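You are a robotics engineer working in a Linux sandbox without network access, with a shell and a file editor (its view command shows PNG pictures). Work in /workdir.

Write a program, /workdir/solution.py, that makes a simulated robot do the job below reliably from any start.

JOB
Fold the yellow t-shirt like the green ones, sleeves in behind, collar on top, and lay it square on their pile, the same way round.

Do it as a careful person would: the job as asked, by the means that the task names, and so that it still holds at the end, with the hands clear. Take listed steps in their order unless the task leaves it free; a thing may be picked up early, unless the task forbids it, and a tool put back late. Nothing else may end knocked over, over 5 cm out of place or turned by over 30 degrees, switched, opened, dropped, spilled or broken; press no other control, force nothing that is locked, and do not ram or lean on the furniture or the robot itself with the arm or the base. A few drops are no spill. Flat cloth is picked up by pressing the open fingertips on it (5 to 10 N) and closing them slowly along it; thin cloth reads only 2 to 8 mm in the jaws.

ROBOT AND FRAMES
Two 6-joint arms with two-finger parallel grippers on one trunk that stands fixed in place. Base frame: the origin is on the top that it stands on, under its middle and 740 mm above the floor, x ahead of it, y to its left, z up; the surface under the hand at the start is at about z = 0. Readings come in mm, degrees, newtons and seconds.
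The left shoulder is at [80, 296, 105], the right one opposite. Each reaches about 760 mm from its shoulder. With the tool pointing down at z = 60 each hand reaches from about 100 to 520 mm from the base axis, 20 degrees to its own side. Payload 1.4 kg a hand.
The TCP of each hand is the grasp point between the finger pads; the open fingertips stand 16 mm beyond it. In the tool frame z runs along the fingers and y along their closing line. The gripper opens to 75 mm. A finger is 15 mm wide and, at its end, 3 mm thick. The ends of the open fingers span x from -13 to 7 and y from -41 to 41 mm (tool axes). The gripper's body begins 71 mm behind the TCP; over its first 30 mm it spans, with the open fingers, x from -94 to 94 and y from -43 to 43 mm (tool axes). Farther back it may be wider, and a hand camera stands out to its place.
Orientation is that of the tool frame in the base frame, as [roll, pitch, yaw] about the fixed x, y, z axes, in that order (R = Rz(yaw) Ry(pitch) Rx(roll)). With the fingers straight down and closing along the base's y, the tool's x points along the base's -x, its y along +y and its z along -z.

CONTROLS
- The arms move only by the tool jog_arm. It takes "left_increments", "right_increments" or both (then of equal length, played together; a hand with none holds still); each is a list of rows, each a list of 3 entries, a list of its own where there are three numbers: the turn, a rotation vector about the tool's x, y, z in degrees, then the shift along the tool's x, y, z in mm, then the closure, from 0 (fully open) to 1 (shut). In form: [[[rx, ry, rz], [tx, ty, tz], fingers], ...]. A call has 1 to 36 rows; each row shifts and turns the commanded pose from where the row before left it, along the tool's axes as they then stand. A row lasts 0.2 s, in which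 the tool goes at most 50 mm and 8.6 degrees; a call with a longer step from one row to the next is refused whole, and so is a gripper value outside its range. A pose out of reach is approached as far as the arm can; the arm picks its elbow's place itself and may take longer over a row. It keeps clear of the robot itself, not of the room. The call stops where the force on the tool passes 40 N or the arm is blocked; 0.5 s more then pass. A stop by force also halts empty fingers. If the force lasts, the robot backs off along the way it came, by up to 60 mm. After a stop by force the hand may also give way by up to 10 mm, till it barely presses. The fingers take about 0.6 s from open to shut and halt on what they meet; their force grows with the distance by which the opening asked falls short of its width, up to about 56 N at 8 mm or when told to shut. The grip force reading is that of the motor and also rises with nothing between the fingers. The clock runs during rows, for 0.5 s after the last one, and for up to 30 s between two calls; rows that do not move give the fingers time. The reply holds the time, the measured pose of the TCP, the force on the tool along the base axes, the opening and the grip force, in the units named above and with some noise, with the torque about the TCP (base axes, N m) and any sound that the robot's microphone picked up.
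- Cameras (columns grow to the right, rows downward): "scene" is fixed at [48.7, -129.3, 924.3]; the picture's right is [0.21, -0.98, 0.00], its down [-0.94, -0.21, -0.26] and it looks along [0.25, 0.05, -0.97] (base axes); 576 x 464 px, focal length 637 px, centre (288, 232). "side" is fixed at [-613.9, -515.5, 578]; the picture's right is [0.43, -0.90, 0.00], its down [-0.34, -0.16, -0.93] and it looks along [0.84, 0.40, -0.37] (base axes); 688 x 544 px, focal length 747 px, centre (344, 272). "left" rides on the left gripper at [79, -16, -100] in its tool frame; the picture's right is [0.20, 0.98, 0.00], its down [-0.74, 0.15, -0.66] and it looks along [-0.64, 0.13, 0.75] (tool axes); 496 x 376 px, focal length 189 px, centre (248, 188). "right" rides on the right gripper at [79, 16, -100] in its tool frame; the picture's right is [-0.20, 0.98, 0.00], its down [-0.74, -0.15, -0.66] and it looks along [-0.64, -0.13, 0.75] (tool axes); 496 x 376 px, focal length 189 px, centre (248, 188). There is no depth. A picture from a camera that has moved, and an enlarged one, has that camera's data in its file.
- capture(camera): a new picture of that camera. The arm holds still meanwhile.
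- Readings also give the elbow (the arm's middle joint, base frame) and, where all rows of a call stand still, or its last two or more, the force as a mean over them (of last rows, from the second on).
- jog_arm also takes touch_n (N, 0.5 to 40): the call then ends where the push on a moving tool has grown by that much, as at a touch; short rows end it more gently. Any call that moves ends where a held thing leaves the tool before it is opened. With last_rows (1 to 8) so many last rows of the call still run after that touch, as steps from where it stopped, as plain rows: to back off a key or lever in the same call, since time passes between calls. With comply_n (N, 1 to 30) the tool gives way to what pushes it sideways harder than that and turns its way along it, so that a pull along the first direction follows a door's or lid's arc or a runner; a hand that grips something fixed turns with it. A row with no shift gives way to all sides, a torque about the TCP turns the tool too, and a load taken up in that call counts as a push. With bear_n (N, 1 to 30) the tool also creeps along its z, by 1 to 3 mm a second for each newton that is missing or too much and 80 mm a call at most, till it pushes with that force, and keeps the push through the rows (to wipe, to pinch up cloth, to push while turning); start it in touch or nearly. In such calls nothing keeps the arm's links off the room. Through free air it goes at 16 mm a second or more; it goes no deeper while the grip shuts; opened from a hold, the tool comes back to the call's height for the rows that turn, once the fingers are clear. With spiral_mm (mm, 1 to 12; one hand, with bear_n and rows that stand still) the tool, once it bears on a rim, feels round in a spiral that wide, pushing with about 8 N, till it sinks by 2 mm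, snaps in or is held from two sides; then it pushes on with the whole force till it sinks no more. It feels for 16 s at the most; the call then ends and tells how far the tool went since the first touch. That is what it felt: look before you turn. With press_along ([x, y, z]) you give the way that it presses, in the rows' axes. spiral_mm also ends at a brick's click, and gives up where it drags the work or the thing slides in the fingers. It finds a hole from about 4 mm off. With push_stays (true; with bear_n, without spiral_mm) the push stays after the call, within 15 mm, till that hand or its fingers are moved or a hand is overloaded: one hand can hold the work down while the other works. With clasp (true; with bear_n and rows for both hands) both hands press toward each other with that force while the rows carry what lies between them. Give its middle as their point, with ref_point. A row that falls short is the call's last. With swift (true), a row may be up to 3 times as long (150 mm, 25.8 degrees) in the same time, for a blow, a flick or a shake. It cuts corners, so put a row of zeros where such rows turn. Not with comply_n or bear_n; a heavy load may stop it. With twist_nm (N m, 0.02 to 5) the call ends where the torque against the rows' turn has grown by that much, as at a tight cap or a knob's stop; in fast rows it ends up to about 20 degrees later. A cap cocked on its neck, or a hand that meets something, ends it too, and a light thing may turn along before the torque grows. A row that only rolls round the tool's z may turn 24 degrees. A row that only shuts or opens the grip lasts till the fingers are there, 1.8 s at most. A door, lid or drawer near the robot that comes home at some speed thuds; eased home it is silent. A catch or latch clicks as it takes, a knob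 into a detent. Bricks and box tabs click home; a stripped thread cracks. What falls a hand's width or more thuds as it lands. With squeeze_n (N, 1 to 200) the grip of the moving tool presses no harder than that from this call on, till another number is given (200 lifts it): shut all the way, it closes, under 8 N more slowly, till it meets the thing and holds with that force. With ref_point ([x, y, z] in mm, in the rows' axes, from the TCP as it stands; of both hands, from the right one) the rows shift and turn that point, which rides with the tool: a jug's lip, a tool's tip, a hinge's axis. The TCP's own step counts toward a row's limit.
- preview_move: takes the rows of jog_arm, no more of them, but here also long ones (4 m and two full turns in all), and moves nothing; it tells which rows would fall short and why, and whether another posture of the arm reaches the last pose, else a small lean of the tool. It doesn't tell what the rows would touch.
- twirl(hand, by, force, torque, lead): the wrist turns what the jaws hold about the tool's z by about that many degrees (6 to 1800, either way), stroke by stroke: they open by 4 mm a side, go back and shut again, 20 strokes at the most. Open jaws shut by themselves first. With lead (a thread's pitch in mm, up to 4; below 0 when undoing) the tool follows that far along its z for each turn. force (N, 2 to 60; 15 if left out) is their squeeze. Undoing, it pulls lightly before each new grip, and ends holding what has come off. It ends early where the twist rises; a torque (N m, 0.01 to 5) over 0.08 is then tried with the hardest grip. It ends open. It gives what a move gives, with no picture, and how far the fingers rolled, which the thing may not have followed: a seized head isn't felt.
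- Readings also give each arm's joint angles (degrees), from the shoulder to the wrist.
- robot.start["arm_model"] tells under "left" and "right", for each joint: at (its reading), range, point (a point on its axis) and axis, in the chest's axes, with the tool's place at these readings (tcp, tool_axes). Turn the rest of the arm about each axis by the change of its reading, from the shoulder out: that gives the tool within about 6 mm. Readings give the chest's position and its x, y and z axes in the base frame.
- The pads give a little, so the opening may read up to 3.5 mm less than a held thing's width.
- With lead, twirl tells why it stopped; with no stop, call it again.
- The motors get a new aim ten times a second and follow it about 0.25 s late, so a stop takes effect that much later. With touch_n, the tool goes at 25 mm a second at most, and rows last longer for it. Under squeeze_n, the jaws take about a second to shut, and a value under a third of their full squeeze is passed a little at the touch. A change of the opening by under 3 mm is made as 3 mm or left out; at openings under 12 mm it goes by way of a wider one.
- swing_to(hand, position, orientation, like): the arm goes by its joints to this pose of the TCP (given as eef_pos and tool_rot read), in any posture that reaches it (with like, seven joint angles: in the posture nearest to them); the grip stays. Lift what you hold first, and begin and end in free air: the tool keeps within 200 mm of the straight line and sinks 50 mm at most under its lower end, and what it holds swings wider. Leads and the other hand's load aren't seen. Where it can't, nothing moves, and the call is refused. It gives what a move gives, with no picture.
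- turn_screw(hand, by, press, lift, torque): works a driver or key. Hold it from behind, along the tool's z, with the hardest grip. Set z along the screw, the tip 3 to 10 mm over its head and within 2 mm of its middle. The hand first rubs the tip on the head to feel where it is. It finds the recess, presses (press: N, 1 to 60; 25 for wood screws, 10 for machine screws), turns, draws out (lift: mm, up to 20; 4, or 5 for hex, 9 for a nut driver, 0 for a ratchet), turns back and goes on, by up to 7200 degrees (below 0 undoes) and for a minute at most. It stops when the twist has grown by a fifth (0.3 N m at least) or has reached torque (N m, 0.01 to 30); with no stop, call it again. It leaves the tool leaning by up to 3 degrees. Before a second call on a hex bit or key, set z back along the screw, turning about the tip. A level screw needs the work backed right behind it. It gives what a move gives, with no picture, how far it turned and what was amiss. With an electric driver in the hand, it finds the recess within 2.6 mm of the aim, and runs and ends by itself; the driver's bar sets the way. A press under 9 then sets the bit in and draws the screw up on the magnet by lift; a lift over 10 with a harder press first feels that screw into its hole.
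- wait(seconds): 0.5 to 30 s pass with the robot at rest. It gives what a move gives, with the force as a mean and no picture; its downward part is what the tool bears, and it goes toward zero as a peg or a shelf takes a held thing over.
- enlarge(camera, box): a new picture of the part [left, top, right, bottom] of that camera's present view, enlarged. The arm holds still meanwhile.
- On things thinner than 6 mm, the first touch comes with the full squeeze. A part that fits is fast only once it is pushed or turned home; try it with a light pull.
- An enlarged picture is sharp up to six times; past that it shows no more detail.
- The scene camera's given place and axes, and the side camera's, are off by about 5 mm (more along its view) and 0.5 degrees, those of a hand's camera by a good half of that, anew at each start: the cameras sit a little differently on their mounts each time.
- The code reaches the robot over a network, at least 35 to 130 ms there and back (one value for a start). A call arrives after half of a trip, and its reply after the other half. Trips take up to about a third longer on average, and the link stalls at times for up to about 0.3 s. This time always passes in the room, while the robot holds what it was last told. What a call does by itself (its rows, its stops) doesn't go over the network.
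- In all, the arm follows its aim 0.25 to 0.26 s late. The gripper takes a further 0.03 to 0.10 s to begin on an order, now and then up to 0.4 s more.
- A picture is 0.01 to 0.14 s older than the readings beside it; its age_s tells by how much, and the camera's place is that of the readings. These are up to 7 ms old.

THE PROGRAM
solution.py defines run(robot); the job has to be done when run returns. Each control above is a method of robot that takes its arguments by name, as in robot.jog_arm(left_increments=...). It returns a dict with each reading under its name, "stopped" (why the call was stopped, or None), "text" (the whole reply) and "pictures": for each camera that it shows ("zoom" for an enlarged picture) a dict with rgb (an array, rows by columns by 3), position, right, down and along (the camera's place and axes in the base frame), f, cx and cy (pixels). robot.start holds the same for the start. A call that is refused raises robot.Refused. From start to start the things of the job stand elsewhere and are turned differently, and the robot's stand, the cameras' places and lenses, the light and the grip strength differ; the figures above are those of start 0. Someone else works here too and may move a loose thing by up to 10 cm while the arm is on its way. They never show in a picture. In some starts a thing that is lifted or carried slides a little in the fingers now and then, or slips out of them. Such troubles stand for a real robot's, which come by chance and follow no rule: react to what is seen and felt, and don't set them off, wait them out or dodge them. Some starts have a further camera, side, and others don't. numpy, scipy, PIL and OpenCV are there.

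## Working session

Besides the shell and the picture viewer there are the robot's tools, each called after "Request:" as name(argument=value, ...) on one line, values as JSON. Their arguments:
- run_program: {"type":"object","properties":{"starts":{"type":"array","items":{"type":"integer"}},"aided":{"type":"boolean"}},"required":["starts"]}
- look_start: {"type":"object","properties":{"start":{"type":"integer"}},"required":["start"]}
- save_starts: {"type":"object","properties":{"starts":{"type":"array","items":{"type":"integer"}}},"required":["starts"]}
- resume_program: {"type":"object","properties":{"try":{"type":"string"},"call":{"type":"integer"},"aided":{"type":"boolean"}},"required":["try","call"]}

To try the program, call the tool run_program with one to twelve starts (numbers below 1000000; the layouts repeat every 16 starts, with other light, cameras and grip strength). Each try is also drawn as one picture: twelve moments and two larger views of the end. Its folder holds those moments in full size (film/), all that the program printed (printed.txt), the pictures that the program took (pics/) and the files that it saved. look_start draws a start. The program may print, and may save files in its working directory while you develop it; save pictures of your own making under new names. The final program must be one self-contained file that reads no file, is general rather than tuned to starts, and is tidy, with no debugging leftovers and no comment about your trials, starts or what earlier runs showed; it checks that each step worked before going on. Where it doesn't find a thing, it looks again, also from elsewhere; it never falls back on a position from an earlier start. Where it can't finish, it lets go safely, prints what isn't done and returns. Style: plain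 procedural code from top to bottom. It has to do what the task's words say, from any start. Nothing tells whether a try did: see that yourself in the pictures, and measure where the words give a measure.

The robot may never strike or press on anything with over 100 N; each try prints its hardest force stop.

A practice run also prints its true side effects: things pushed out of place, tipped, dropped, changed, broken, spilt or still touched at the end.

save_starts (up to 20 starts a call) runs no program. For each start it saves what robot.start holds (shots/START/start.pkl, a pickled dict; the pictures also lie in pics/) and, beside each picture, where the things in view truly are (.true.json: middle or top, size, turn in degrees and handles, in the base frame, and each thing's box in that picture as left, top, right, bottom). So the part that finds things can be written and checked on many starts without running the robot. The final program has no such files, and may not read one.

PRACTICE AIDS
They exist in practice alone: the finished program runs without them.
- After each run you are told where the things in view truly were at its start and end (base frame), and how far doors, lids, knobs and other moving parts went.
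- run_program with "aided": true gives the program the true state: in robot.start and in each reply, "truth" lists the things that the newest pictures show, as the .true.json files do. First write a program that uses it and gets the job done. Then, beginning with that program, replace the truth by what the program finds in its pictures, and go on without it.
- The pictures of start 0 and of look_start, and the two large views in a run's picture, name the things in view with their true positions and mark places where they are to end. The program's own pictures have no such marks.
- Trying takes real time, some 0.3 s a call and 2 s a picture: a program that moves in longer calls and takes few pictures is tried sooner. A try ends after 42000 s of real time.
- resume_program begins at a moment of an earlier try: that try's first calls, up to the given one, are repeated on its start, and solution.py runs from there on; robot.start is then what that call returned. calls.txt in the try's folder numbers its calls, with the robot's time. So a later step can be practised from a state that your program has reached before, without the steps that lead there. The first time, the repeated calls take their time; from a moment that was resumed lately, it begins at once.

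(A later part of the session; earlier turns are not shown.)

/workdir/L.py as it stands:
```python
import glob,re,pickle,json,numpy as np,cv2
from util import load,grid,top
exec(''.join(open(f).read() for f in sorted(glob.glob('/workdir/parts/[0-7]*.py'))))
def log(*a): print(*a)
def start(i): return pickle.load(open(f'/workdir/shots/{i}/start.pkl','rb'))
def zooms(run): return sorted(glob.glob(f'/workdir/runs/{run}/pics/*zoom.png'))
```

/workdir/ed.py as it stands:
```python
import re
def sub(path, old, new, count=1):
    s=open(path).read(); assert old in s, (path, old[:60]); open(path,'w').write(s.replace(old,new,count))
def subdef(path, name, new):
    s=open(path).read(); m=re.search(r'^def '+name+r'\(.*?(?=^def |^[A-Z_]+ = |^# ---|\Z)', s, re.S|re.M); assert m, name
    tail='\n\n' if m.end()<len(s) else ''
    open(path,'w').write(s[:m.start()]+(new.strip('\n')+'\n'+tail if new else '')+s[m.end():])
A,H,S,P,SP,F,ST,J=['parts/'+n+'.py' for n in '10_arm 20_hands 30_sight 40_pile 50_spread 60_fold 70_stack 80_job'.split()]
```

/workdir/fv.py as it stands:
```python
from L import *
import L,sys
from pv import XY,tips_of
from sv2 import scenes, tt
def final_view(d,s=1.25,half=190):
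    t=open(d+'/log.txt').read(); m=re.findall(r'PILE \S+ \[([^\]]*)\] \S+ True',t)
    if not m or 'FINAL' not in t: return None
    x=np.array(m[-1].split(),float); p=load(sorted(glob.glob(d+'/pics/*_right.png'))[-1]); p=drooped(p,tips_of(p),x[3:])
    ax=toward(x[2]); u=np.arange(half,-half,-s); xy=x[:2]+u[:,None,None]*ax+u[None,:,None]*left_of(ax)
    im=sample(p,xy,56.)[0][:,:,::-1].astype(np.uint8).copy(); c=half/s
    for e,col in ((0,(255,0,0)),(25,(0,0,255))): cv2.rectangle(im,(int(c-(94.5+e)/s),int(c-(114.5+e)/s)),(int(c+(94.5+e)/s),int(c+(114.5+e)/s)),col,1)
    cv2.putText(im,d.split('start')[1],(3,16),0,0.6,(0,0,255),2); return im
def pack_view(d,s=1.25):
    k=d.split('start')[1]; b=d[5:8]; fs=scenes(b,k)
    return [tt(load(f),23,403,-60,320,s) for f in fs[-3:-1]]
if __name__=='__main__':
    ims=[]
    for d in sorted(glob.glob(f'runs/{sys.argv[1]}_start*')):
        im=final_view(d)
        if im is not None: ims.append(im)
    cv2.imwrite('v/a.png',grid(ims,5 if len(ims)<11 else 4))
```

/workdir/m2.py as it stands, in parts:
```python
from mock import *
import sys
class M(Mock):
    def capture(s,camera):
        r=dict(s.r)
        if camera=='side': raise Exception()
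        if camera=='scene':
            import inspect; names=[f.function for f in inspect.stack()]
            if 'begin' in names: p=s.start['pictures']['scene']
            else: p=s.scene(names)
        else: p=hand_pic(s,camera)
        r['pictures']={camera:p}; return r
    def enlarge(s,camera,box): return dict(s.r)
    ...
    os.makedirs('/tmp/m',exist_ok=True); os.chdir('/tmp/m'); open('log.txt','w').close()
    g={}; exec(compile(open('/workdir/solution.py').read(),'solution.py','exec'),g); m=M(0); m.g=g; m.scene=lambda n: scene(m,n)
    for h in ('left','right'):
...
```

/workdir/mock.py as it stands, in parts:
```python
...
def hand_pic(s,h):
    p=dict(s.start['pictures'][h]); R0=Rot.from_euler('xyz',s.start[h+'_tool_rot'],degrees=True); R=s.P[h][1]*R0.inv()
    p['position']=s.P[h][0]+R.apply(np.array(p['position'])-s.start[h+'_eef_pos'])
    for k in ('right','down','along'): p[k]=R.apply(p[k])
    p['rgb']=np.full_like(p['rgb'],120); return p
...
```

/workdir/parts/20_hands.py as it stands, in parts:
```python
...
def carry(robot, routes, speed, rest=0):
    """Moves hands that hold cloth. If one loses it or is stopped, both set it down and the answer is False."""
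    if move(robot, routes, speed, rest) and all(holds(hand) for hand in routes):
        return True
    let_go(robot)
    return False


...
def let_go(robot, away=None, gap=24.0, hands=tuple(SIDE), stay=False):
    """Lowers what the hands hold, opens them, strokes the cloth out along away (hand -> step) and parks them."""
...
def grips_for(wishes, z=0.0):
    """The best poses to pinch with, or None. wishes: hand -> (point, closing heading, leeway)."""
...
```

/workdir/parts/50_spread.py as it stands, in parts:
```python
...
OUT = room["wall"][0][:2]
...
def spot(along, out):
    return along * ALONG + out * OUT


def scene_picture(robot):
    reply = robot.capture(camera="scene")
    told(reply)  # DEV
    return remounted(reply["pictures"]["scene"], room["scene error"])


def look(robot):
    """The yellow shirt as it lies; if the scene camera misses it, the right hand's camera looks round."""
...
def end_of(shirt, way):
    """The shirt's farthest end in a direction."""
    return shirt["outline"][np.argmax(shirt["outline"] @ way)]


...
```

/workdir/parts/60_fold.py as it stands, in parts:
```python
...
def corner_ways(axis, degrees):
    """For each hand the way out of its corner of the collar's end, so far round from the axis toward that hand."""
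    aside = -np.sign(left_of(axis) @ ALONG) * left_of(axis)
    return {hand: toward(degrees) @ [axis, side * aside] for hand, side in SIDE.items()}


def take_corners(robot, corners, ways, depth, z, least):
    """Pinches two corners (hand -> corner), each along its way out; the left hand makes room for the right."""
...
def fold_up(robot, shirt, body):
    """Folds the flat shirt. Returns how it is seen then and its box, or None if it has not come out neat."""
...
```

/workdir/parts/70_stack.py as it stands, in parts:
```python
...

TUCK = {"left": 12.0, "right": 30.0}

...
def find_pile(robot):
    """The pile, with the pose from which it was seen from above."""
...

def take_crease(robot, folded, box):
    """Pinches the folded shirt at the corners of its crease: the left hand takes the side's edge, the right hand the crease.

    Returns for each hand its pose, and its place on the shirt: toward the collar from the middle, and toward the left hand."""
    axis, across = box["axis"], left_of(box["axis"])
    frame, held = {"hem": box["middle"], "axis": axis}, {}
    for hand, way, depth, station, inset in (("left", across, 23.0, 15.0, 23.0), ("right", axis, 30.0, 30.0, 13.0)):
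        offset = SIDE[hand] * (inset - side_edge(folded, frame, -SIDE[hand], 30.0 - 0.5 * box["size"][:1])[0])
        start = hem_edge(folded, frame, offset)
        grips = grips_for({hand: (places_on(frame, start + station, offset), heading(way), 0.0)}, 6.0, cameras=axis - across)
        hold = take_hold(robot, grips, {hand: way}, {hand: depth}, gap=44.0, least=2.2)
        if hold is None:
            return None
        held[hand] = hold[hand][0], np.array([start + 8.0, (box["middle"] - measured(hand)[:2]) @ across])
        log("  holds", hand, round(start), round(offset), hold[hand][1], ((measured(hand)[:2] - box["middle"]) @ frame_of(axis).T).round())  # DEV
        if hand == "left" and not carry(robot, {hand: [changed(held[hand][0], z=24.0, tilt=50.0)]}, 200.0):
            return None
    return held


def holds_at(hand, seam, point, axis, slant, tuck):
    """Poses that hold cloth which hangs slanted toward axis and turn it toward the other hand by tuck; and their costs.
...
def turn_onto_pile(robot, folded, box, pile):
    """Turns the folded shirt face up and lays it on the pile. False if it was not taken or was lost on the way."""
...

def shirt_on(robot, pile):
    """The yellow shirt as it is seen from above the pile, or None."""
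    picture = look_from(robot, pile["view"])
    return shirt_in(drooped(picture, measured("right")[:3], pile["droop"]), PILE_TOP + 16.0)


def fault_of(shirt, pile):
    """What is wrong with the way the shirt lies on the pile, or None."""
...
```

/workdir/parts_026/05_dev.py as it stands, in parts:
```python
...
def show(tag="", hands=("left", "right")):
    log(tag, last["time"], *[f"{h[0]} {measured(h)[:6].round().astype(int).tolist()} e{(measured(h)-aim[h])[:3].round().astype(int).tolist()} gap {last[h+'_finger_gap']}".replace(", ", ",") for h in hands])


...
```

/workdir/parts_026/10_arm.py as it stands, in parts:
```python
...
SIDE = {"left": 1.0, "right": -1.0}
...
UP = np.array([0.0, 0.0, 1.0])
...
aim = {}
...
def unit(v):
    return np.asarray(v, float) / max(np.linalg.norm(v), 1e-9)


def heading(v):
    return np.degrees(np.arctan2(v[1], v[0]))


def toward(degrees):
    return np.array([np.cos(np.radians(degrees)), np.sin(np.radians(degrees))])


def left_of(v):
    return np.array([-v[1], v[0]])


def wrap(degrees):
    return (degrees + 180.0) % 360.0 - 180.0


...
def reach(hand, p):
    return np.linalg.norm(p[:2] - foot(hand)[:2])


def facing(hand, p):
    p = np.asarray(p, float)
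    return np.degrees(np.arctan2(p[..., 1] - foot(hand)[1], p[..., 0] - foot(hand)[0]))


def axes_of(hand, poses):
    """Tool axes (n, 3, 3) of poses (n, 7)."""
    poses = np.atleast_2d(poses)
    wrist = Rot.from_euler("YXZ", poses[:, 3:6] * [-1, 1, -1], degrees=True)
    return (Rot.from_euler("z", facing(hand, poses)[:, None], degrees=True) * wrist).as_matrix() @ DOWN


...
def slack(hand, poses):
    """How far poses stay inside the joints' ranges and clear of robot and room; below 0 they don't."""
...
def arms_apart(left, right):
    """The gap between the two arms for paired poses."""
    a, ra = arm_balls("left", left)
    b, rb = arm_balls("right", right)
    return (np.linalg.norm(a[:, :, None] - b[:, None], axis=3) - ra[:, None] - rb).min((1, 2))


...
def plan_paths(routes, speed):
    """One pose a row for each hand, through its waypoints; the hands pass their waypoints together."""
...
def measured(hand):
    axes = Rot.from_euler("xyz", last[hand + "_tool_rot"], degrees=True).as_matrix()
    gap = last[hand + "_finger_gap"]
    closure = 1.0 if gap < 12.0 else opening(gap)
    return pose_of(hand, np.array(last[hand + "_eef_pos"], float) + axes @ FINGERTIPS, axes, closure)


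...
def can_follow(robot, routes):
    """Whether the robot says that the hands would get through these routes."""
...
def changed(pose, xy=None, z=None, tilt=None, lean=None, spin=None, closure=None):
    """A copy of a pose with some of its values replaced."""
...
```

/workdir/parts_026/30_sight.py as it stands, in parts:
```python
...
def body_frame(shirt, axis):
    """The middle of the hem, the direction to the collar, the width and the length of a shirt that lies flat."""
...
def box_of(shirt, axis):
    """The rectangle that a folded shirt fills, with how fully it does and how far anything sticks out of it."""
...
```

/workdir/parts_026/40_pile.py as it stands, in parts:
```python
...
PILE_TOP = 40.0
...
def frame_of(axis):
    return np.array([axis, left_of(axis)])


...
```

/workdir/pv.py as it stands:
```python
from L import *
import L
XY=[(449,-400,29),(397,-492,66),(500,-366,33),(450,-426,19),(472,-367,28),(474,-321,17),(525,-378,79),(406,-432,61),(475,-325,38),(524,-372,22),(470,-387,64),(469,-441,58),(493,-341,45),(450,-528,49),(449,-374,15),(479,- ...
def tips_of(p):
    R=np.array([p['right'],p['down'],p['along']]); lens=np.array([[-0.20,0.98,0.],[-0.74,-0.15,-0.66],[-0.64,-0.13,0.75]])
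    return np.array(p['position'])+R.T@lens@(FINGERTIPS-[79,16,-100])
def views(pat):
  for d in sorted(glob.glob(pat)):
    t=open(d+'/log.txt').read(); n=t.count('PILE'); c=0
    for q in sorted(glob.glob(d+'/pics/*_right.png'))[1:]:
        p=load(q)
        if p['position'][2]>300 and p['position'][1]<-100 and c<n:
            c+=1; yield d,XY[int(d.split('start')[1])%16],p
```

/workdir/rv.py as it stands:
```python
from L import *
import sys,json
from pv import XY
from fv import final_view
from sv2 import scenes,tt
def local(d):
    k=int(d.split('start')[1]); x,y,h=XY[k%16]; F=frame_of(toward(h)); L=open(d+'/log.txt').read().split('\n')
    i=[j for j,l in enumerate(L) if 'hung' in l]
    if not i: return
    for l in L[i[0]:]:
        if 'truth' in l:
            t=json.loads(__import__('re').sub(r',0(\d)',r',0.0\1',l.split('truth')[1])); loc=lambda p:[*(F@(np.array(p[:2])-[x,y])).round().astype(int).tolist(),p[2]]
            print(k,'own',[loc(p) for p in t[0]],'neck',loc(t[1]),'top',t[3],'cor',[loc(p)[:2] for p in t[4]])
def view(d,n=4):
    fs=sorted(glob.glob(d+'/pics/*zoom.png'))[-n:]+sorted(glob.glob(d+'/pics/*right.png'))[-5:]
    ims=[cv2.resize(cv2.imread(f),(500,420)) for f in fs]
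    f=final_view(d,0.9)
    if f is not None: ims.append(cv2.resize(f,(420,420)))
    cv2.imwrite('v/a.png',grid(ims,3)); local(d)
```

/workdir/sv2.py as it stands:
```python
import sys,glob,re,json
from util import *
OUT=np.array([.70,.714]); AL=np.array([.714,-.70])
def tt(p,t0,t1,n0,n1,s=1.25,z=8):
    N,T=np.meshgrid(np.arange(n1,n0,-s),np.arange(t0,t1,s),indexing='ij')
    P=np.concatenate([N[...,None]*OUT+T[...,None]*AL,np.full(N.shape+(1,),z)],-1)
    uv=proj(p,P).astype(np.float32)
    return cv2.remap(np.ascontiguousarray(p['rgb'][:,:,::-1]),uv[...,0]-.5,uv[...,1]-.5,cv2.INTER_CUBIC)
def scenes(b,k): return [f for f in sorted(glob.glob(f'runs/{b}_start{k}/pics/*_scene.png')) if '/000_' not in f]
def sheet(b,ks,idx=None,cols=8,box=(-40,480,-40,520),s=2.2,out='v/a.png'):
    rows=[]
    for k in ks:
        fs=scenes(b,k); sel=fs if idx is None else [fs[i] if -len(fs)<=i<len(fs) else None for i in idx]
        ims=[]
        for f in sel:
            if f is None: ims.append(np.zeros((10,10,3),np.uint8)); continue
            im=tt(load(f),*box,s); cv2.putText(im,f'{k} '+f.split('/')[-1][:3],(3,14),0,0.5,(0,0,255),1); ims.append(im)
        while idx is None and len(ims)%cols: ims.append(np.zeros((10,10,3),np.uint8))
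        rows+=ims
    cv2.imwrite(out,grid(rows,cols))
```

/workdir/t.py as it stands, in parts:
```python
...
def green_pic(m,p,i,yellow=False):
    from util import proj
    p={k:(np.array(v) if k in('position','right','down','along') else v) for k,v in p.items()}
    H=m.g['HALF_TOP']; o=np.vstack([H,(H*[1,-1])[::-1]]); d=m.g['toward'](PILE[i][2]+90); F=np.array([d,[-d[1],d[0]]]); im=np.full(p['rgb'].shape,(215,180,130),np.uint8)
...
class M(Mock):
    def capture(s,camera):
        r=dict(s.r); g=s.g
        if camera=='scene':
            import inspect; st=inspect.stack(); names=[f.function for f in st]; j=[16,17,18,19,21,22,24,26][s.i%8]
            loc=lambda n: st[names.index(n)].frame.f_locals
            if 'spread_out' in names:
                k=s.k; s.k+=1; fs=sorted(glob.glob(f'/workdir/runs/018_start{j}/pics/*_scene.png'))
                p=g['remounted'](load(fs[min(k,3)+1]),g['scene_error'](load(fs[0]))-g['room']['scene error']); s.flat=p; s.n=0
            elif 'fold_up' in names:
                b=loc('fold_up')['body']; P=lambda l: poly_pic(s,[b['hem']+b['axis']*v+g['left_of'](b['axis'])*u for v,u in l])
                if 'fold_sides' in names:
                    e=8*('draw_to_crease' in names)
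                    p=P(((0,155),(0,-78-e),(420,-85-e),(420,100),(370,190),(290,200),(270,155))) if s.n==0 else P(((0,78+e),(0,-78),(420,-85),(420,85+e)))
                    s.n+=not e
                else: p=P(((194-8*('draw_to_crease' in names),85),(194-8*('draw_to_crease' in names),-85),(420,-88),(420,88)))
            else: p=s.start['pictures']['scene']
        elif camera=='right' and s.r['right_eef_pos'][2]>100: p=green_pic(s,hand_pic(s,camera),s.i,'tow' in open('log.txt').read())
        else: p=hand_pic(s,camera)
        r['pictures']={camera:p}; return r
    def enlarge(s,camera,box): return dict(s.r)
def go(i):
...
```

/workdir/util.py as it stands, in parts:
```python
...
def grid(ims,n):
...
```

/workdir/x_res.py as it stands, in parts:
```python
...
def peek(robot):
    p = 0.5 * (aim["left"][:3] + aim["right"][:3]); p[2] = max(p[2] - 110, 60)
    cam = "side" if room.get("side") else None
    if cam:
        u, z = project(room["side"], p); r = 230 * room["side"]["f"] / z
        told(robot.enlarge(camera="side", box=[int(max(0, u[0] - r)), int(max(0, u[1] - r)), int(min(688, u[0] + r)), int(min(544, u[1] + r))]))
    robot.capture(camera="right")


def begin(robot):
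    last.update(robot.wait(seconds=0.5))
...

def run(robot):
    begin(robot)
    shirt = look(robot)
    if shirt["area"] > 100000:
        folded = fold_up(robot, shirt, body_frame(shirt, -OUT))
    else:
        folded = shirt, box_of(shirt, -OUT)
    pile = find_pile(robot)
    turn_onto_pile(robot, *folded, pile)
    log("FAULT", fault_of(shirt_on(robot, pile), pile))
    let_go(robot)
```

```bash
cd /workdir && cut -c1-260 runs/027_start32/log.txt; ls runs/027_start32/pics | grep png | tr '\n' ' '; python - <<'E'
from sv2 import *
d='runs/027_start32'
zs=[cv2.resize(cv2.imread(f),(560,560)) for f in sorted(glob.glob(d+'/pics/*zoom.png'))]
rs=[cv2.resize(cv2.imread(f),(560,425)) for f in sorted(glob.glob(d+'/pics/*_right.png'))[-2:]+sorted(glob.glob(d+'/pics/*_left.png'))[-1:]]
cv2.imwrite('v/a.png',grid(zs+rs,3))
E
```

```text
   truth [[[439,168,22],[469,136,21],[285,-63,12],[182,-28,22]],[162,-141,2],0.49,36,[[106,-66,11],[215,-194,12],[501,110,13],[398,212,13]]]
   green [449.0, -400.0, 31.0] -61.0
  hover 101.9 l [105,-75,29,-1,-1,8] e[-5,5,9] gap 38.4
  edge left 4.5 [107. -82.   7.]
  pinch 105.3 l [122,-80,7,1,0,9] e[-8,-1,20] gap 3.1
  hover 109.9 r [191,-198,27,-2,0,41] e[-11,-7,7] gap 37.8
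  edge right -5.5 [ 204. -190.    4.]
  edge right 2.5 [ 206. -182.    4.]
  pinch 115.2 r [205,-168,3,0,-1,40] e[1,-5,14] gap 2.5
  lifted 118.3 l [130,-83,201,21,2,-33] e[7,-3,6] gap 1.9 r [208,-168,186,27,24,70] e[0,-3,-9] gap 2.2
   truth [[[360,99,18],[386,68,23],[215,-102,61],[169,-32,99]],[161,-141,159],0.36,196,[[106,-59,189],[221,-177,167],[421,41,14],[322,148,13]]]
   truth [[[360,99,18],[386,68,23],[217,-102,61],[171,-32,95]],[161,-139,159],0.36,194,[[105,-58,187],[220,-177,167],[421,41,14],[322,148,13]]]
HALF 118.3 108 -16 [-308.86157241   -5.19824623] [array([409., -95.]), array([425.,  73.])] [array([406., -70.]), array([410.,  44.])]
  half 121.8 l [331,150,42,23,-6,-32] e[-4,3,6] gap 1.6 r [408,56,45,9,26,108] e[-10,-5,9] gap 2.2
   truth [[[364,99,12],[386,78,12],[326,-13,12],[226,96,1]],[381,109,18],0.27,48,[[291,-95,9],[424,30,12],[314,157,20],[171,32,16]]]
   truth [[[364,100,11],[386,79,12],[324,-14,11],[226,96,1]],[379,107,4],0.28,37,[[289,-96,18],[424,30,12],[310,166,28],[170,31,11]]]
BOX 126.8 [300.  42.] 47 [214. 190.] 0.99 10
   truth [[[364,100,11],[386,79,12],[324,-14,11],[226,96,1]],[379,107,4],0.28,37,[[289,-96,18],[424,30,12],[310,166,28],[170,31,11]]]
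071_scene.png 075_scene.png 076_side.png 077_right.png 078_scene.png 081_left.png 088_right.png 090_right.png 094_zoom.png 095_right.png 096_scene.png 098_zoom.png 099_right.png 103_scene.png 104_scene.png 105_zoom.png 
```

View /workdir/v/a.png

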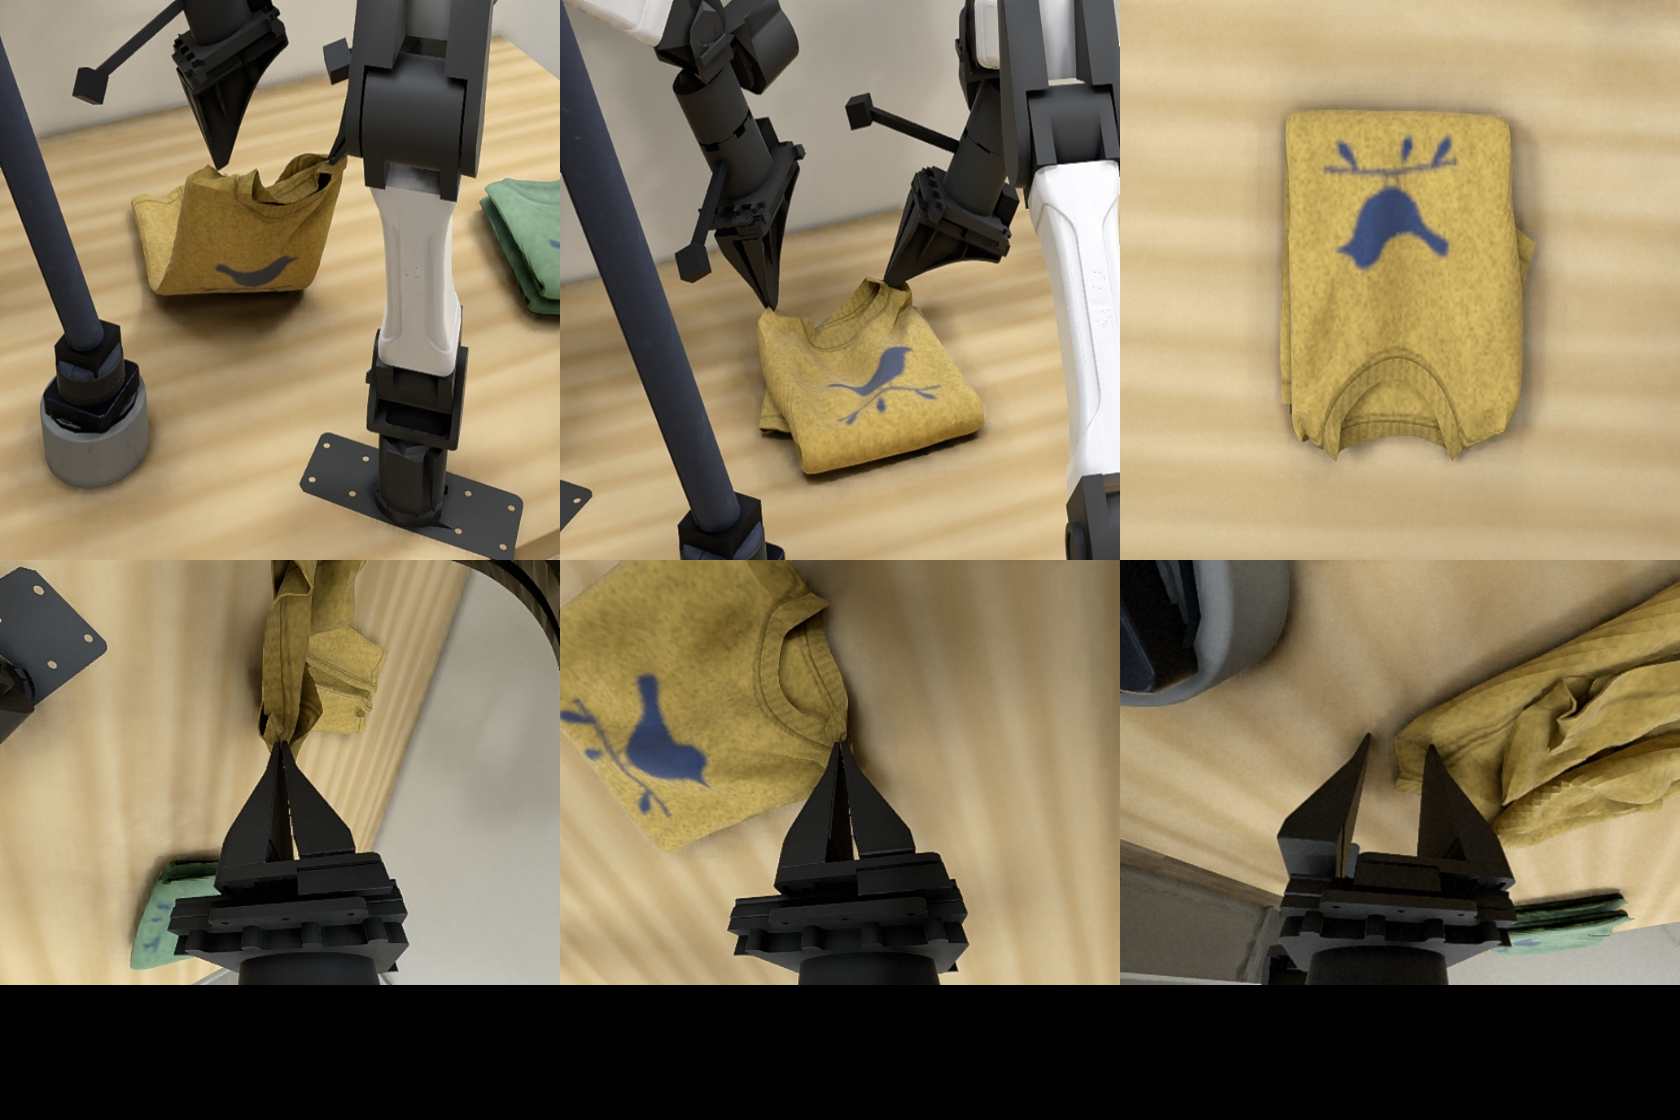

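```bash
cd /workdir && python - <<'E'
from ed import *
s=open(ST).read()
i=s.index('def take_crease'); j=s.index('def shirt_on')
new='''def holds_at(hand, seam, point, axis, slant):
    """Poses that hold a corner of the collar's end while the shirt trails from it at a slant; and their costs.

    seam is the line, in the tool's axes, along which the cloth leaves the fingers; it may bend about this line."""
    poses = np.array([[*point, tilt, lean, 0.0, 1.0] for tilt in np.arange(-20.0, 111.0, 4.0) for lean in np.arange(-56.0, 57.0, 4.0)])
    down, inward = -np.array([*toward(slant)[1] * axis, toward(slant)[0]]), np.array([*-SIDE[hand] * left_of(axis), 0.0])
    ahead, along = frame_of(toward(CORNER)) @ [down, inward]
    seen = along @ axes_of(hand, poses)
    poses[:, 5] = wrap(np.degrees(np.arctan2(seen[:, 1], seen[:, 0])) - heading(seam))
    poses = np.vstack([changed(np.zeros(7), spin=roll) + poses for roll in (0.0, 15.0, 30.0)])
    axes = axes_of(hand, poses)
    off = axes @ seam - along
    cost = (off ** 2).sum(1) - 0.6 * axes[:, :, 2] @ unit(ahead - {"left": 0.5, "right": 2.0}[hand] * UP)
    cost -= 3.0 * np.minimum(slack(hand, poses) - 1.0, 0.0)
    best = np.argsort(cost)[np.arange(30) ** 2]
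    return poses[best], cost[best]


def best_pair(left, right):
    """Of poses with costs for the left hand and for the right, the best two that keep the arms apart."""
    i, j = np.indices((len(left[0]), len(right[0]))).reshape(2, -1)
    best = np.argmin(left[1][i] + right[1][j] - 0.1 * np.minimum(arms_apart(left[0][i], right[0][j]) - 32.0, 0.0))
    return {"left": left[0][i[best]], "right": right[0][j[best]]}


def laying_routes(held, box, middle, axis):
    """Routes that hang the folded shirt from its collar's end, and lay it down, crease first, with this middle and axis."""
    places = {h: frame_of(box["axis"]) @ (hold[:2] - box["middle"]) + [0.0, 3.0 * SIDE[h]] for h, (hold, _) in held.items()}
    length = 0.5 * (box["size"][0] + places["left"][0] + places["right"][0])
    turn, low, high = wrap(heading(axis) - heading(box["axis"])), PILE_TOP + 34.0, PILE_TOP + length + 25.0
    ways = corner_ways(box["axis"], CORNER)
    seams = {h: SIDE[h] * -left_of(ways[h]) * -1.0 @ axes_of(h, hold)[0, :2] * -1.0 for h, (hold, _) in held.items()}

    def step(at, way, back, z, slant):
        return best_pair(*(holds_at(h, seams[h], [*(at + (places[h] - [back, 0.0]) @ frame_of(way)), z], way, slant) for h in SIDE))

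    pairs = [{"left": aim["left"], "right": changed(held["right"][0], z=24.0)}, step(box["middle"], box["axis"], 35.0, 120.0, 40.0)]
    pairs += [step((1.0 - s) * box["middle"] + s * middle, toward(heading(box["axis"]) + s * turn), back, high, 0.0)
              for s, back in ((0.0, 110.0), (0.5, 130.0), (1.0, length))]
    pairs += [step(middle, axis, share * length, low + rise * (high - low), slant)
              for share, rise, slant in ((0.95, 0.8, 0.0), (0.55, 0.42, 25.0), (0.2, 0.12, 60.0), (0.0, 0.0, 80.0))]
    return {h: [pair[h] for pair in pairs] for h in SIDE}


def nearest_laying(robot, held, box, pile):
    """The laying routes that leave the shirt as little short of home as both arms allow."""
    frame, tried = frame_of(pile["axis"]), []
    shorts = np.array([(ahead, aside) for ahead in np.arange(0.0, 201.0, 15.0) for aside in np.arange(0.0, 181.0, 15.0)])
    for short in shorts[np.argsort(shorts @ [1.0, 2.2] + 60.0 * (shorts > 0.0).sum(1))]:
        middle = pile["target"] + short @ frame
        if max(reach("left", middle + [-105.0, 62.0] @ frame) - 780.0, reach("left", middle + [75.0, 62.0] @ frame) - 768.0) > 0.0 or len(tried) > 5:
            continue
        routes = laying_routes(held, box, middle, pile["axis"])
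        poses = {h: np.array(route[1:]) for h, route in routes.items()}
        margin = min([slack(h, poses[h]).min() for h in SIDE] + [arms_apart(poses["left"], poses["right"]).min() - 26.0])
        log("TURN", short, round(heading(pile["axis"])), round(margin), *[str(poses[h][:, 3:6].round().astype(int).tolist()).replace(", ", ",") for h in SIDE])  # DEV
        if margin >= 0.0 and can_follow(robot, routes):
            return routes
        tried.append((min(margin, 0.0), routes))
    return max(tried, key=lambda t: t[0])[1]


def lay_on_pile(robot, folded, box, pile):
    """Takes the folded shirt by the corners where shoulders and hem meet, and lays it on the pile."""
    ways = corner_ways(box["axis"], CORNER)
    held = take_corners(robot, {h: end_of(folded, way) - 8.0 * box["axis"] for h, way in ways.items()}, ways, 30.0, 4.0, 2.8)
    if held is None:
        return False
    routes = nearest_laying(robot, held, box, pile)
    if not carry(robot, {h: route[:2] for h, route in routes.items()}, 200.0):
        return False
    show("  raised"); peek(robot); scene_picture(robot)  # DEV
    if not carry(robot, {h: route[2:5] for h, route in routes.items()}, 200.0, rest=1):
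        return False
    show("  hung"); peek(robot)  # DEV
    if not carry(robot, {h: route[5:-1] for h, route in routes.items()}, 150.0):
        return False
    show("  turned"); peek(robot)  # DEV
    errors = {h: np.clip(measured(h)[:2] - aim[h][:2], -12.0, 12.0) for h in SIDE}
    if not carry(robot, {h: [changed(route[-1], route[-1][:2] - errors[h])] for h, route in routes.items()}, 120.0):
        return False
    show("  laid"); peek(robot)  # DEV
    let_go(robot, {"left": -40.0 * toward(facing("left", aim["left"])), "right": 14.0 * corner_ways(pile["axis"], CORNER)["right"]}, gap=28.0)
    return True


'''
new=new.replace('SIDE[h] * -left_of(ways[h]) * -1.0 @ axes_of(h, hold)[0, :2] * -1.0','-SIDE[h] * left_of(ways[h]) @ axes_of(h, hold)[0, :2]')
open(ST,'w').write(s[:i]+new+s[j:])
sub(ST,'TUCK = {"left": 12.0, "right": 30.0}','CORNER = 68.0')
sub(J,'turn_onto_pile(','lay_on_pile(')
s=open('x_res.py').read()
s=s[:s.index('def run(robot)')]+'''def run(robot):
    begin(robot)
    shirt = look(robot)
    if shirt["area"] > 55000:
        folded = fold_up(robot, shirt, body_frame(shirt, -OUT))
    else:
        folded = shirt, box_of(shirt, OUT)
    pile = find_pile(robot)
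    lay_on_pile(robot, *folded, pile)
    log("FAULT", fault_of(shirt_on(robot, pile), pile))
    let_go(robot)
'''
s=s.replace('    robot.capture(camera="right")\n\n\ndef begin','    robot.capture(camera="right"); robot.capture(camera="left")\n\n\ndef begin')
open('x_res.py','w').write(s)
E
cat > tp.py <<'E'
from L import *
from pv import XY
import sys,time
class R:
    class Refused(Exception): pass
    def preview_move(s,**k): return {}
box={'middle':spot(213,240),'axis':OUT,'size':np.array([216.,182])}
ways=corner_ways(OUT,CORNER); held={}
for h,s in SIDE.items():
    c=spot(213-s*88,322); g=grips_for({h:(c-30*ways[h],heading(ways[h]),0.0)},4.0)[h]; held[h]=(changed(g,closure=1.0),30.0); aim[h]=held[h][0]
aim['left']=changed(aim['left'],z=22.,tilt=50.)
print({h:v[0].round() for h,v in held.items()}, arms_apart(aim['left'],aim['right']), arms_apart(held['left'][0],aim['right']))
for k in map(int,sys.argv[1:]):
    x,y,hd=XY[k]; t=time.time(); print(k,end=' ')
    r=nearest_laying(R(),held,box,{'target':np.array([x,y],float),'axis':toward(hd)})
    p=plan_paths(r,200.); print('   path slack',[slack(h,p[h]).min().round(1) for h in SIDE],'arms',arms_apart(p['left'],p['right']).min().round(),len(p['left']),'cpu',round(time.time()-t,1))
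E
python tp.py 0 1 2 3 5 6 9 13 14 | cut -c1-330
```

```text
{'left': array([327., 115.,   4.,  -0.,   0., -58.,   1.]), 'right': array([413.,  31.,   4.,  14.,   6., -24.,   1.])} [62.80916336] [-19.56165653]
0 TURN [0. 0.] 29 1 [[60,-8,-35],[64,8,-4],[64,8,-5],[88,4,-2],[84,4,-2],[76,-8,-25],[76,-8,-56],[80,-12,-76]] [[28,48,-32],[52,56,-44],[72,56,-35],[76,56,-34],[80,56,-30],[28,56,-70],[12,36,-67],[16,20,-63]]
  preview []
   path slack [np.float64(5.4), np.float64(0.3)] arms 76.0 34 cpu 0.4
1 TURN [165.   0.] 66 1 [[60,-8,-35],[64,8,-4],[60,24,-14],[108,4,-15],[96,12,-11],[72,24,-35],[56,20,-72],[60,12,-87]] [[28,48,-32],[52,56,-44],[68,56,-40],[100,56,-10],[100,56,-11],[32,56,-78],[8,28,-91],[8,12,-87]]
  preview []
   path slack [np.float64(3.1), np.float64(0.2)] arms 35.0 38 cpu 0.4
2 TURN [0. 0.] 33 2 [[60,-8,-35],[64,8,-4],[64,8,-4],[88,8,0],[84,4,-2],[76,-12,-25],[76,-12,-56],[84,-16,-78]] [[28,48,-32],[52,56,-44],[56,56,-49],[84,56,-27],[84,56,-27],[32,56,-65],[20,32,-63],[24,16,-61]]
  preview []
   path slack [np.float64(2.8), np.float64(0.4)] arms 76.0 34 cpu 0.4
3 TURN [ 0. 15.] 19 1 [[60,-8,-35],[64,8,-4],[64,4,-2],[84,0,16],[80,0,1],[76,-4,-21],[88,-12,-59],[84,0,-74]] [[28,48,-32],[52,56,-44],[60,52,-44],[76,56,-34],[76,56,-34],[28,56,-66],[12,36,-61],[16,20,-56]]
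  preview []
   path slack [np.float64(1.6), np.float64(1.4)] arms 77.0 36 cpu 0.4
5 TURN [0. 0.] 17 1 [[60,-8,-35],[64,8,-4],[64,0,0],[68,-8,3],[64,-8,4],[60,-12,-15],[68,-20,-47],[76,-24,-70]] [[28,48,-32],[52,56,-44],[64,56,-39],[56,56,-49],[44,56,-60],[28,56,-58],[16,36,-47],[20,16,-44]]
  preview []
   path slack [np.float64(4.0), np.float64(1.0)] arms 77.0 31 cpu 0.4
6 TURN [105.   0.] 79 -7 [[60,-8,-35],[64,8,-4],[60,24,-14],[108,4,-17],[96,4,-16],[72,28,-37],[56,24,-75],[60,16,-89]] [[28,48,-32],[52,56,-44],[72,56,-37],[108,56,-4],[104,56,-7],[40,56,-72],[28,36,-85],[24,20,-89]]
TURN [120.   0.] 79 2 [[60,-8,-35],[64,8,-4],[60,24,-14],[100,4,-16],[92,12,-13],[68,24,-38],[56,24,-75],[60,16,-89]] [[28,48,-32],[52,56,-44],[68,56,-40],[108,56,-4],[104,56,-7],[40,56,-71],[28,36,-83],[28,20,-87]]
  preview []
   path slack [np.float64(3.8), np.float64(4.0)] arms 35.0 36 cpu 0.7
9 TURN [ 0. 15.] 22 1 [[60,-8,-35],[64,8,-4],[64,0,-1],[84,-4,1],[76,0,2],[76,-12,-21],[84,-12,-55],[88,-4,-77]] [[28,48,-32],[52,56,-44],[56,56,-47],[60,56,-47],[40,56,-66],[32,56,-59],[24,32,-51],[28,12,-52]]
  preview []
   path slack [np.float64(1.9), np.float64(0.8)] arms 75.0 34 cpu 0.4
13 TURN [165.  60.] 49 -5 [[60,-8,-35],[64,8,-4],[60,16,-9],[108,-4,16],[100,8,-5],[80,0,-29],[68,4,-60],[68,-8,-77]] [[28,48,-32],[52,56,-44],[52,56,-54],[100,56,-13],[100,56,-13],[32,56,-72],[24,32,-73],[24,16,-74]]
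TURN [135.  75.] 49 -4 [[60,-8,-35],[64,8,-4],[60,20,-10],[108,-4,15],[100,8,-6],[76,4,-30],[68,0,-61],[64,-4,-78]] [[28,48,-32],[52,56,-44],[56,56,-50],[100,56,-12],[100,56,-13],[28,56,-77],[16,36,-78],[16,16,-76]]
TURN [105.  90.] 49 -4 [[60,-8,-35],[64,8,-4],[60,20,-11],[108,-4,14],[100,8,-7],[76,8,-30],[64,4,-63],[60,0,-79]] [[28,48,-32],[52,56,-44],[60,56,-47],[100,56,-12],[96,56,-15],[28,56,-78],[12,36,-82],[12,20,-79]]
TURN [  0. 165.] 49 1 [[60,-8,-35],[64,8,-4],[60,24,-13],[108,0,-16],[96,-4,-16],[72,4,-33],[72,8,-65],[60,8,-84]] [[28,48,-32],[52,56,-44],[76,48,-33],[56,-44,47],[64,56,-42],[32,56,-64],[0,32,-95],[-4,20,-89]]
  preview []
   path slack [np.float64(2.9), np.float64(2.3)] arms -31.0 67 cpu 1.4
14 TURN [0. 0.] 15 1 [[60,-8,-35],[64,8,-4],[64,0,-1],[76,-4,2],[72,-8,3],[68,-12,-18],[80,-20,-54],[88,-16,-78]] [[28,48,-32],[52,56,-44],[56,52,-46],[60,56,-47],[48,56,-58],[28,56,-61],[12,36,-54],[16,20,-48]]
  preview []
   path slack [np.float64(3.3), np.float64(0.8)] arms 77.0 33 cpu 0.4
```

```bash
cd /workdir && python - <<'E'
from ed import *
sub(ST,'''- 0.6 * axes[:, :, 2] @ unit(ahead - {"left": 0.5, "right": 2.0}[hand] * UP)''','''- axes[:, :, 2] @ (0.5 * ahead - {"left": 0.3, "right": 1.6}[hand] * UP)''')
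E
python tp.py 0 1 3 6 9 13 | cut -c1-330; cat parts/*.py x_res.py > solution.py; python m2.py | cut -c1-200 | tail -22
```

```text
{'left': array([327., 115.,   4.,  -0.,   0., -58.,   1.]), 'right': array([413.,  31.,   4.,  14.,   6., -24.,   1.])} [62.80916336] [-19.56165653]
0 TURN [0. 0.] 29 1 [[56,-4,-35],[60,8,-5],[60,8,-5],[88,4,-2],[84,4,-2],[76,-8,-25],[72,-4,-55],[80,-12,-76]] [[16,36,-40],[36,44,-57],[40,44,-61],[36,48,-71],[28,44,-80],[16,40,-79],[12,24,-68],[16,16,-63]]
  preview []
   path slack [np.float64(2.3), np.float64(2.0)] arms 76.0 32 cpu 0.4
1 TURN [165.   0.] 66 1 [[56,-4,-35],[60,8,-5],[60,24,-14],[108,4,-15],[96,12,-11],[72,24,-35],[56,20,-72],[56,12,-88]] [[16,36,-40],[36,44,-57],[36,44,-68],[40,52,-68],[32,48,-77],[16,40,-92],[8,24,-91],[8,12,-87]]
  preview []
   path slack [np.float64(2.2), np.float64(1.2)] arms 58.0 35 cpu 0.4
3 TURN [ 0. 15.] 19 1 [[56,-4,-35],[60,8,-5],[60,4,-3],[84,0,16],[80,0,1],[76,-4,-21],[88,-12,-59],[84,0,-74]] [[16,36,-40],[36,44,-57],[40,44,-60],[40,48,-66],[28,44,-78],[16,40,-75],[12,24,-62],[16,16,-57]]
  preview []
   path slack [np.float64(1.8), np.float64(1.7)] arms 75.0 34 cpu 0.4
6 TURN [105.   0.] 79 -7 [[56,-4,-35],[60,8,-5],[60,24,-14],[108,4,-17],[96,4,-16],[72,28,-37],[52,24,-77],[56,16,-91]] [[16,36,-40],[36,44,-57],[36,48,-70],[56,56,-51],[48,56,-60],[28,40,-82],[24,24,-87],[24,16,-89]]
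TURN [120.   0.] 79 2 [[56,-4,-35],[60,8,-5],[60,24,-14],[100,4,-16],[92,12,-13],[68,24,-38],[52,24,-76],[56,16,-90]] [[16,36,-40],[36,44,-57],[36,48,-69],[56,56,-51],[48,56,-60],[32,48,-78],[24,20,-85],[28,16,-87]]
  preview []
   path slack [np.float64(4.7), np.float64(2.8)] arms 38.0 34 cpu 0.7
9 TURN [ 0. 15.] 22 1 [[56,-4,-35],[60,8,-5],[60,4,-1],[84,-4,1],[76,0,2],[76,-12,-21],[84,-12,-55],[88,-4,-77]] [[16,36,-40],[36,44,-57],[36,44,-64],[36,48,-69],[28,44,-76],[20,40,-68],[24,24,-52],[28,12,-52]]
  preview []
   path slack [np.float64(1.9), np.float64(2.0)] arms 75.0 32 cpu 0.4
13 TURN [165.  60.] 49 -5 [[56,-4,-35],[60,8,-5],[60,16,-9],[108,-4,16],[100,8,-5],[80,0,-29],[68,4,-60],[68,-8,-77]] [[16,36,-40],[36,44,-57],[36,44,-67],[40,52,-68],[32,48,-77],[20,36,-82],[20,24,-75],[24,12,-74]]
TURN [135.  75.] 49 -4 [[56,-4,-35],[60,8,-5],[60,16,-9],[108,-4,15],[100,8,-6],[76,4,-30],[68,0,-61],[64,-4,-78]] [[16,36,-40],[36,44,-57],[36,44,-67],[36,48,-72],[32,48,-77],[20,44,-83],[16,24,-78],[16,12,-76]]
TURN [105.  90.] 49 -4 [[56,-4,-35],[60,8,-5],[60,20,-11],[108,-4,14],[100,8,-7],[76,8,-30],[64,4,-63],[60,0,-79]] [[16,36,-40],[36,44,-57],[36,44,-67],[40,52,-68],[32,48,-77],[16,40,-88],[8,24,-83],[12,16,-79]]
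TURN [  0. 165.] 49 1 [[56,-4,-35],[60,8,-5],[60,24,-13],[108,0,-16],[96,-4,-16],[76,0,-32],[72,12,-65],[56,8,-84]] [[16,36,-40],[36,44,-57],[36,36,-66],[44,32,-36],[40,-44,65],[8,32,-87],[-4,20,-97],[-4,12,-89]]
  preview []
   path slack [np.float64(3.2), np.float64(1.6)] arms -24.0 71 cpu 1.5Traceback (most recent call last):
  File "/workdir/m2.py", line 28, in <module>
    g['run'](m); print(open('log.txt').read())
    ~~~~~~~~^^^
  File "solution.py", line 1425, in run
    pile = find_pile(robot)
  File "solution.py", line 1221, in find_pile
    raise Unfinished("the pile of green t-shirts can't be seen")
Unfinished: the pile of green t-shirts can't be seen
```

```bash
cd /workdir && python - <<'E'
from ed import *
sub('m2.py',"        else: p=hand_pic(s,camera)\n","        elif camera=='right' and s.r['right_eef_pos'][2]>100:\n            import t; p=t.green_pic(s,hand_pic(s,camera),s.i,'laid' in open('log.txt').read())\n        else: p=hand_pic(s,camera)\n")
sub('m2.py',"from mock import *\n","from mock import *\nimport t\n")
sub('m2.py',"m=M(0); m.g=g;","i=int(sys.argv[1]); m=M(i); m.i=i; m.g=g;")
sub(ST,"poses[:, 5] = wrap(np.degrees(np.arctan2(seen[:, 1], seen[:, 0])) - heading(seam))","poses[:, 5] = np.clip(wrap(np.degrees(np.arctan2(seen[:, 1], seen[:, 0])) - heading(seam)), -135.0, 25.0)")
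E
cat parts/*.py x_res.py > solution.py; python m2.py 0 | cut -c1-200 | tail -22
```

```text
  lifted 17.2 l [134,-76,195,18,0,-34] e[0,0,0] gap 3 r [226,-164,195,29,30,70] e[0,0,0] gap 3
HALF 17.2 94 0 [-298.42712929    0.07241634] [array([393., -86.]), array([392.,  86.])] [array([388., -61.]), array([387.,  61.])]
  half 20.2 l [343,137,36,19,-5,-31] e[0,0,0] gap 3 r [435,49,36,11,25,107] e[0,0,0] gap 3
BOX 24.8 [327.  30.] 45 [211. 174.] 0.99 12
PILE 27.8 [ 453.4 -400.2   28.7    0.1   -0.9   -0.3] 0.9 True
  corner [-2.  0.]
  hover 32.4 l [319,138,24,0,0,-57] e[0,0,0] gap 46.0
  edge left None [319. 138.   3.]
  pinch 35.8 l [321,121,3,0,0,-57] e[0,0,18] gap 3
  hover 40.4 r [436,27,32,19,8,-22] e[0,0,0] gap 46.0
  edge right None [436.  27.   3.]
  pinch 43.8 r [406,29,3,19,8,-22] e[0,0,25] gap 3
TURN [0. 0.] 29 1 [[56,-4,-34],[60,8,-4],[60,8,-5],[88,8,0],[84,4,-2],[76,-8,-25],[76,-8,-56],[80,-12,-76]] [[20,36,-37],[32,44,-60],[36,44,-65],[40,52,-68],[28,48,-80],[16,44,-79],[12,28,-68],[16,16,
  preview []
  raised 45.6 l [301,94,120,56,-4,-34] e[0,0,0] gap 3 r [392,10,120,20,36,-37] e[0,0,0] gap 3
  hung 49.8 l [326,-397,235,88,8,0] e[0,0,0] gap 3 r [390,-503,235,40,52,-68] e[0,0,0] gap 3
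  turned 52.2 l [445,-331,93,76,-8,-56] e[0,0,0] gap 3 r [509,-438,93,12,28,-68] e[0,0,0] gap 3
  laid 53.4 l [475,-315,74,80,-12,-76] e[0,0,0] gap 3 r [539,-421,74,16,16,-63] e[0,0,0] gap 3
BOX 61.8 [ 445. -390.] 29 [201. 166.] 0.99 8
FINAL [-3. 13.] 0 [201. 166.]
FAULT the t-shirt is not folded neatly to the size of the others
```

Request:
resume_program(try="019_start32", call=55, aided=true)

```text
start 32: the program ran to its end; ended at 170 s after 66 calls; force stops 0; side effects: none; picture: runs/028_start32/film.png
truly, at the start (base frame, mm): yellow stamped t-shirt middle [228.0, -173.0, 30.0], its own corners (two of the hem, then the upper outer ends) [[195.0, -189.0, 2.0], [161.0, -141.0, 2.0], [174.0, -181.0, 23.0], [252.0, -148.0, 2.0]], the middle of its top edge [207.0, -104.0, 2.0], 21% lying open; folded green t-shirt middle [449.0, -400.0, 31.0], turned -61.0 degrees; folded green t-shirt middle [455.0, -392.0, 10.0], turned -63.0 degrees
truly, at the end (base frame, mm): yellow stamped t-shirt middle [435.0, -396.0, 63.0], its own corners (two of the hem, then the upper outer ends) [[488.0, -338.0, 43.0], [384.0, -320.0, 39.0], [444.0, -454.0, 55.0], [405.0, -333.0, 54.0]], the middle of its top edge [538.0, -345.0, 43.0], 25% lying open; folded green t-shirt middle [448.0, -392.0, 31.0], turned -58.0 degrees; folded green t-shirt middle [455.0, -391.0, 10.0], turned -62.0 degrees
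```

```bash
cd /workdir && sed -n '/BOX/,$p' runs/028_start32/log.txt | cut -c1-230; cat > rv2.py <<'E'
from sv2 import *
from fv import final_view
from rv import local
def view(d,nz=4,nh=8):
    zs=[cv2.resize(cv2.imread(f),(480,440)) for f in sorted(glob.glob(d+'/pics/*zoom.png'))[-nz:]] if nz else []
    rs=[cv2.resize(cv2.imread(f),(480,364)) for f in sorted(glob.glob(d+'/pics/*_right.png')+glob.glob(d+'/pics/*_left.png'))[-nh:]]
    f=final_view(d,0.87)
    cv2.imwrite('v/a.png',grid(zs+rs[:-1]+([f] if f is not None else rs[-1:]),4))
if __name__=='__main__':
    view(sys.argv[1],*map(int,sys.argv[2:])); local(sys.argv[1])
E
python rv2.py runs/028_start32 4 9
```

```text
BOX 126.4 [301.  42.] 45 [211. 194.] 0.97 10
   truth [[[366,99,11],[388,80,11],[324,-17,11],[230,93,4]],[383,100,4],0.27,43,[[294,-97,8],[428,30,12],[316,162,27],[173,30,14]]]
PILE 129.7 [ 453.6 -407.8   29.8   -3.1    0.3   13.3] 2.5 True
   truth [[[366,99,11],[388,80,11],[324,-17,11],[230,93,4]],[383,100,4],0.27,43,[[294,-97,8],[428,30,12],[316,162,27],[173,30,14]]]
  corner [10.  6.]
  hover 134.7 l [296,151,33,-1,-1,-57] e[-7,-1,9] gap 46.8
  edge left 12.5 [307. 147.   9.]
  pinch 138.2 l [312,136,5,1,-1,-57] e[-1,3,13] gap 4.0
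  hover 142.8 r [405,25,41,14,7,-19] e[-9,0,11] gap 45.3
  edge right 7.5 [411.  28.  11.]
  pinch 146.2 r [404,33,8,17,6,-21] e[10,3,22] gap 2.8
TURN [0. 0.] 30 1 [[56,-4,-34],[60,8,-4],[60,8,-5],[92,0,-3],[88,4,-1],[80,-4,-25],[80,-4,-56],[88,-8,-79]] [[20,32,-35],[36,48,-56],[32,40,-69],[36,48,-72],[28,48,-81],[16,40,-80],[12,24,-70],[16,16,-65]]
  preview []
  raised 148.3 l [296,107,115,56,-3,-36] e[7,3,-5] gap 3.7 r [375,12,107,19,29,-34] e[7,2,-13] gap 2.5
   truth [[[347,110,74],[377,105,43],[343,-5,11],[253,105,27]],[368,100,96],0.22,136,[[184,37,11],[306,-90,19],[421,78,2],[263,130,56]]]
   truth [[[346,111,72],[376,106,41],[342,-5,11],[253,105,24]],[366,100,95],0.22,134,[[184,37,10],[306,-90,19],[420,79,2],[263,131,53]]]
  hung 152.9 l [356,-394,231,90,2,-4] e[9,9,-4] gap 3.7 r [393,-509,231,34,47,-72] e[-4,5,-4] gap 2.5
   truth [[[398,-392,198],[393,-332,42],[425,-469,92],[365,-381,125]],[411,-423,229],0.13,258,[[384,-530,209],[447,-484,82],[398,-329,49],[307,-403,65]]]
  turned 155.6 l [465,-333,112,80,-3,-53] e[0,2,19] gap 3.7 r [512,-439,99,12,26,-70] e[-4,6,5] gap 2.5
   truth [[[484,-351,56],[388,-327,39],[430,-469,53],[398,-352,58]],[511,-360,74],0.22,125,[[418,-524,56],[527,-424,104],[501,-318,109],[315,-388,54]]]
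  laid 157.3 l [493,-320,78,87,-7,-77] e[-1,1,4] gap 3.7 r [543,-432,82,16,17,-66] e[-6,3,8] gap 2.5
   truth [[[492,-347,43],[389,-325,40],[445,-461,55],[410,-340,53]],[543,-355,48],0.24,105,[[427,-512,50],[561,-415,86],[533,-304,61],[336,-376,77]]]
   truth [[[488,-338,43],[384,-320,39],[444,-454,55],[405,-333,54]],[538,-345,43],0.25,97,[[434,-510,55],[577,-403,56],[486,-276,54],[332,-374,73]]]
   green [448.0, -392.0, 31.0] -58.0
BOX 166.2 [ 437. -369.] 30 [205. 126.] 0.81 14
FINAL [ 5. 42.] 0 [205. 126.]
FAULT the t-shirt is not the same way round as the others
32 own [[-41, 32, 198], [-16, 87, 42], [-54, -49, 92], [-64, 57, 125]] neck [-44, -2, 229] top 258 cor [[-120, -82], [-42, -72], [-10, 87], [-126, 66]]
32 own [[54, 26, 56], [-18, 93, 39], [-50, -51, 53], [-21, 67, 58]] neck [74, 5, 74] top 125 cor [[-87, -93], [57, -59], [85, 47], [-111, 75]]
32 own [[63, 26, 43], [-16, 95, 40], [-33, -51, 55], [-5, 71, 53]] neck [104, -6, 48] top 105 cor [[-74, -87], [91, -67], [120, 43], [-87, 76]]
32 own [[64, 35, 43], [-18, 101, 39], [-31, -45, 55], [-6, 80, 54]] neck [105, 5, 43] top 97 cor [[-66, -89], [110, -65], [92, 91], [-90, 79]]
```

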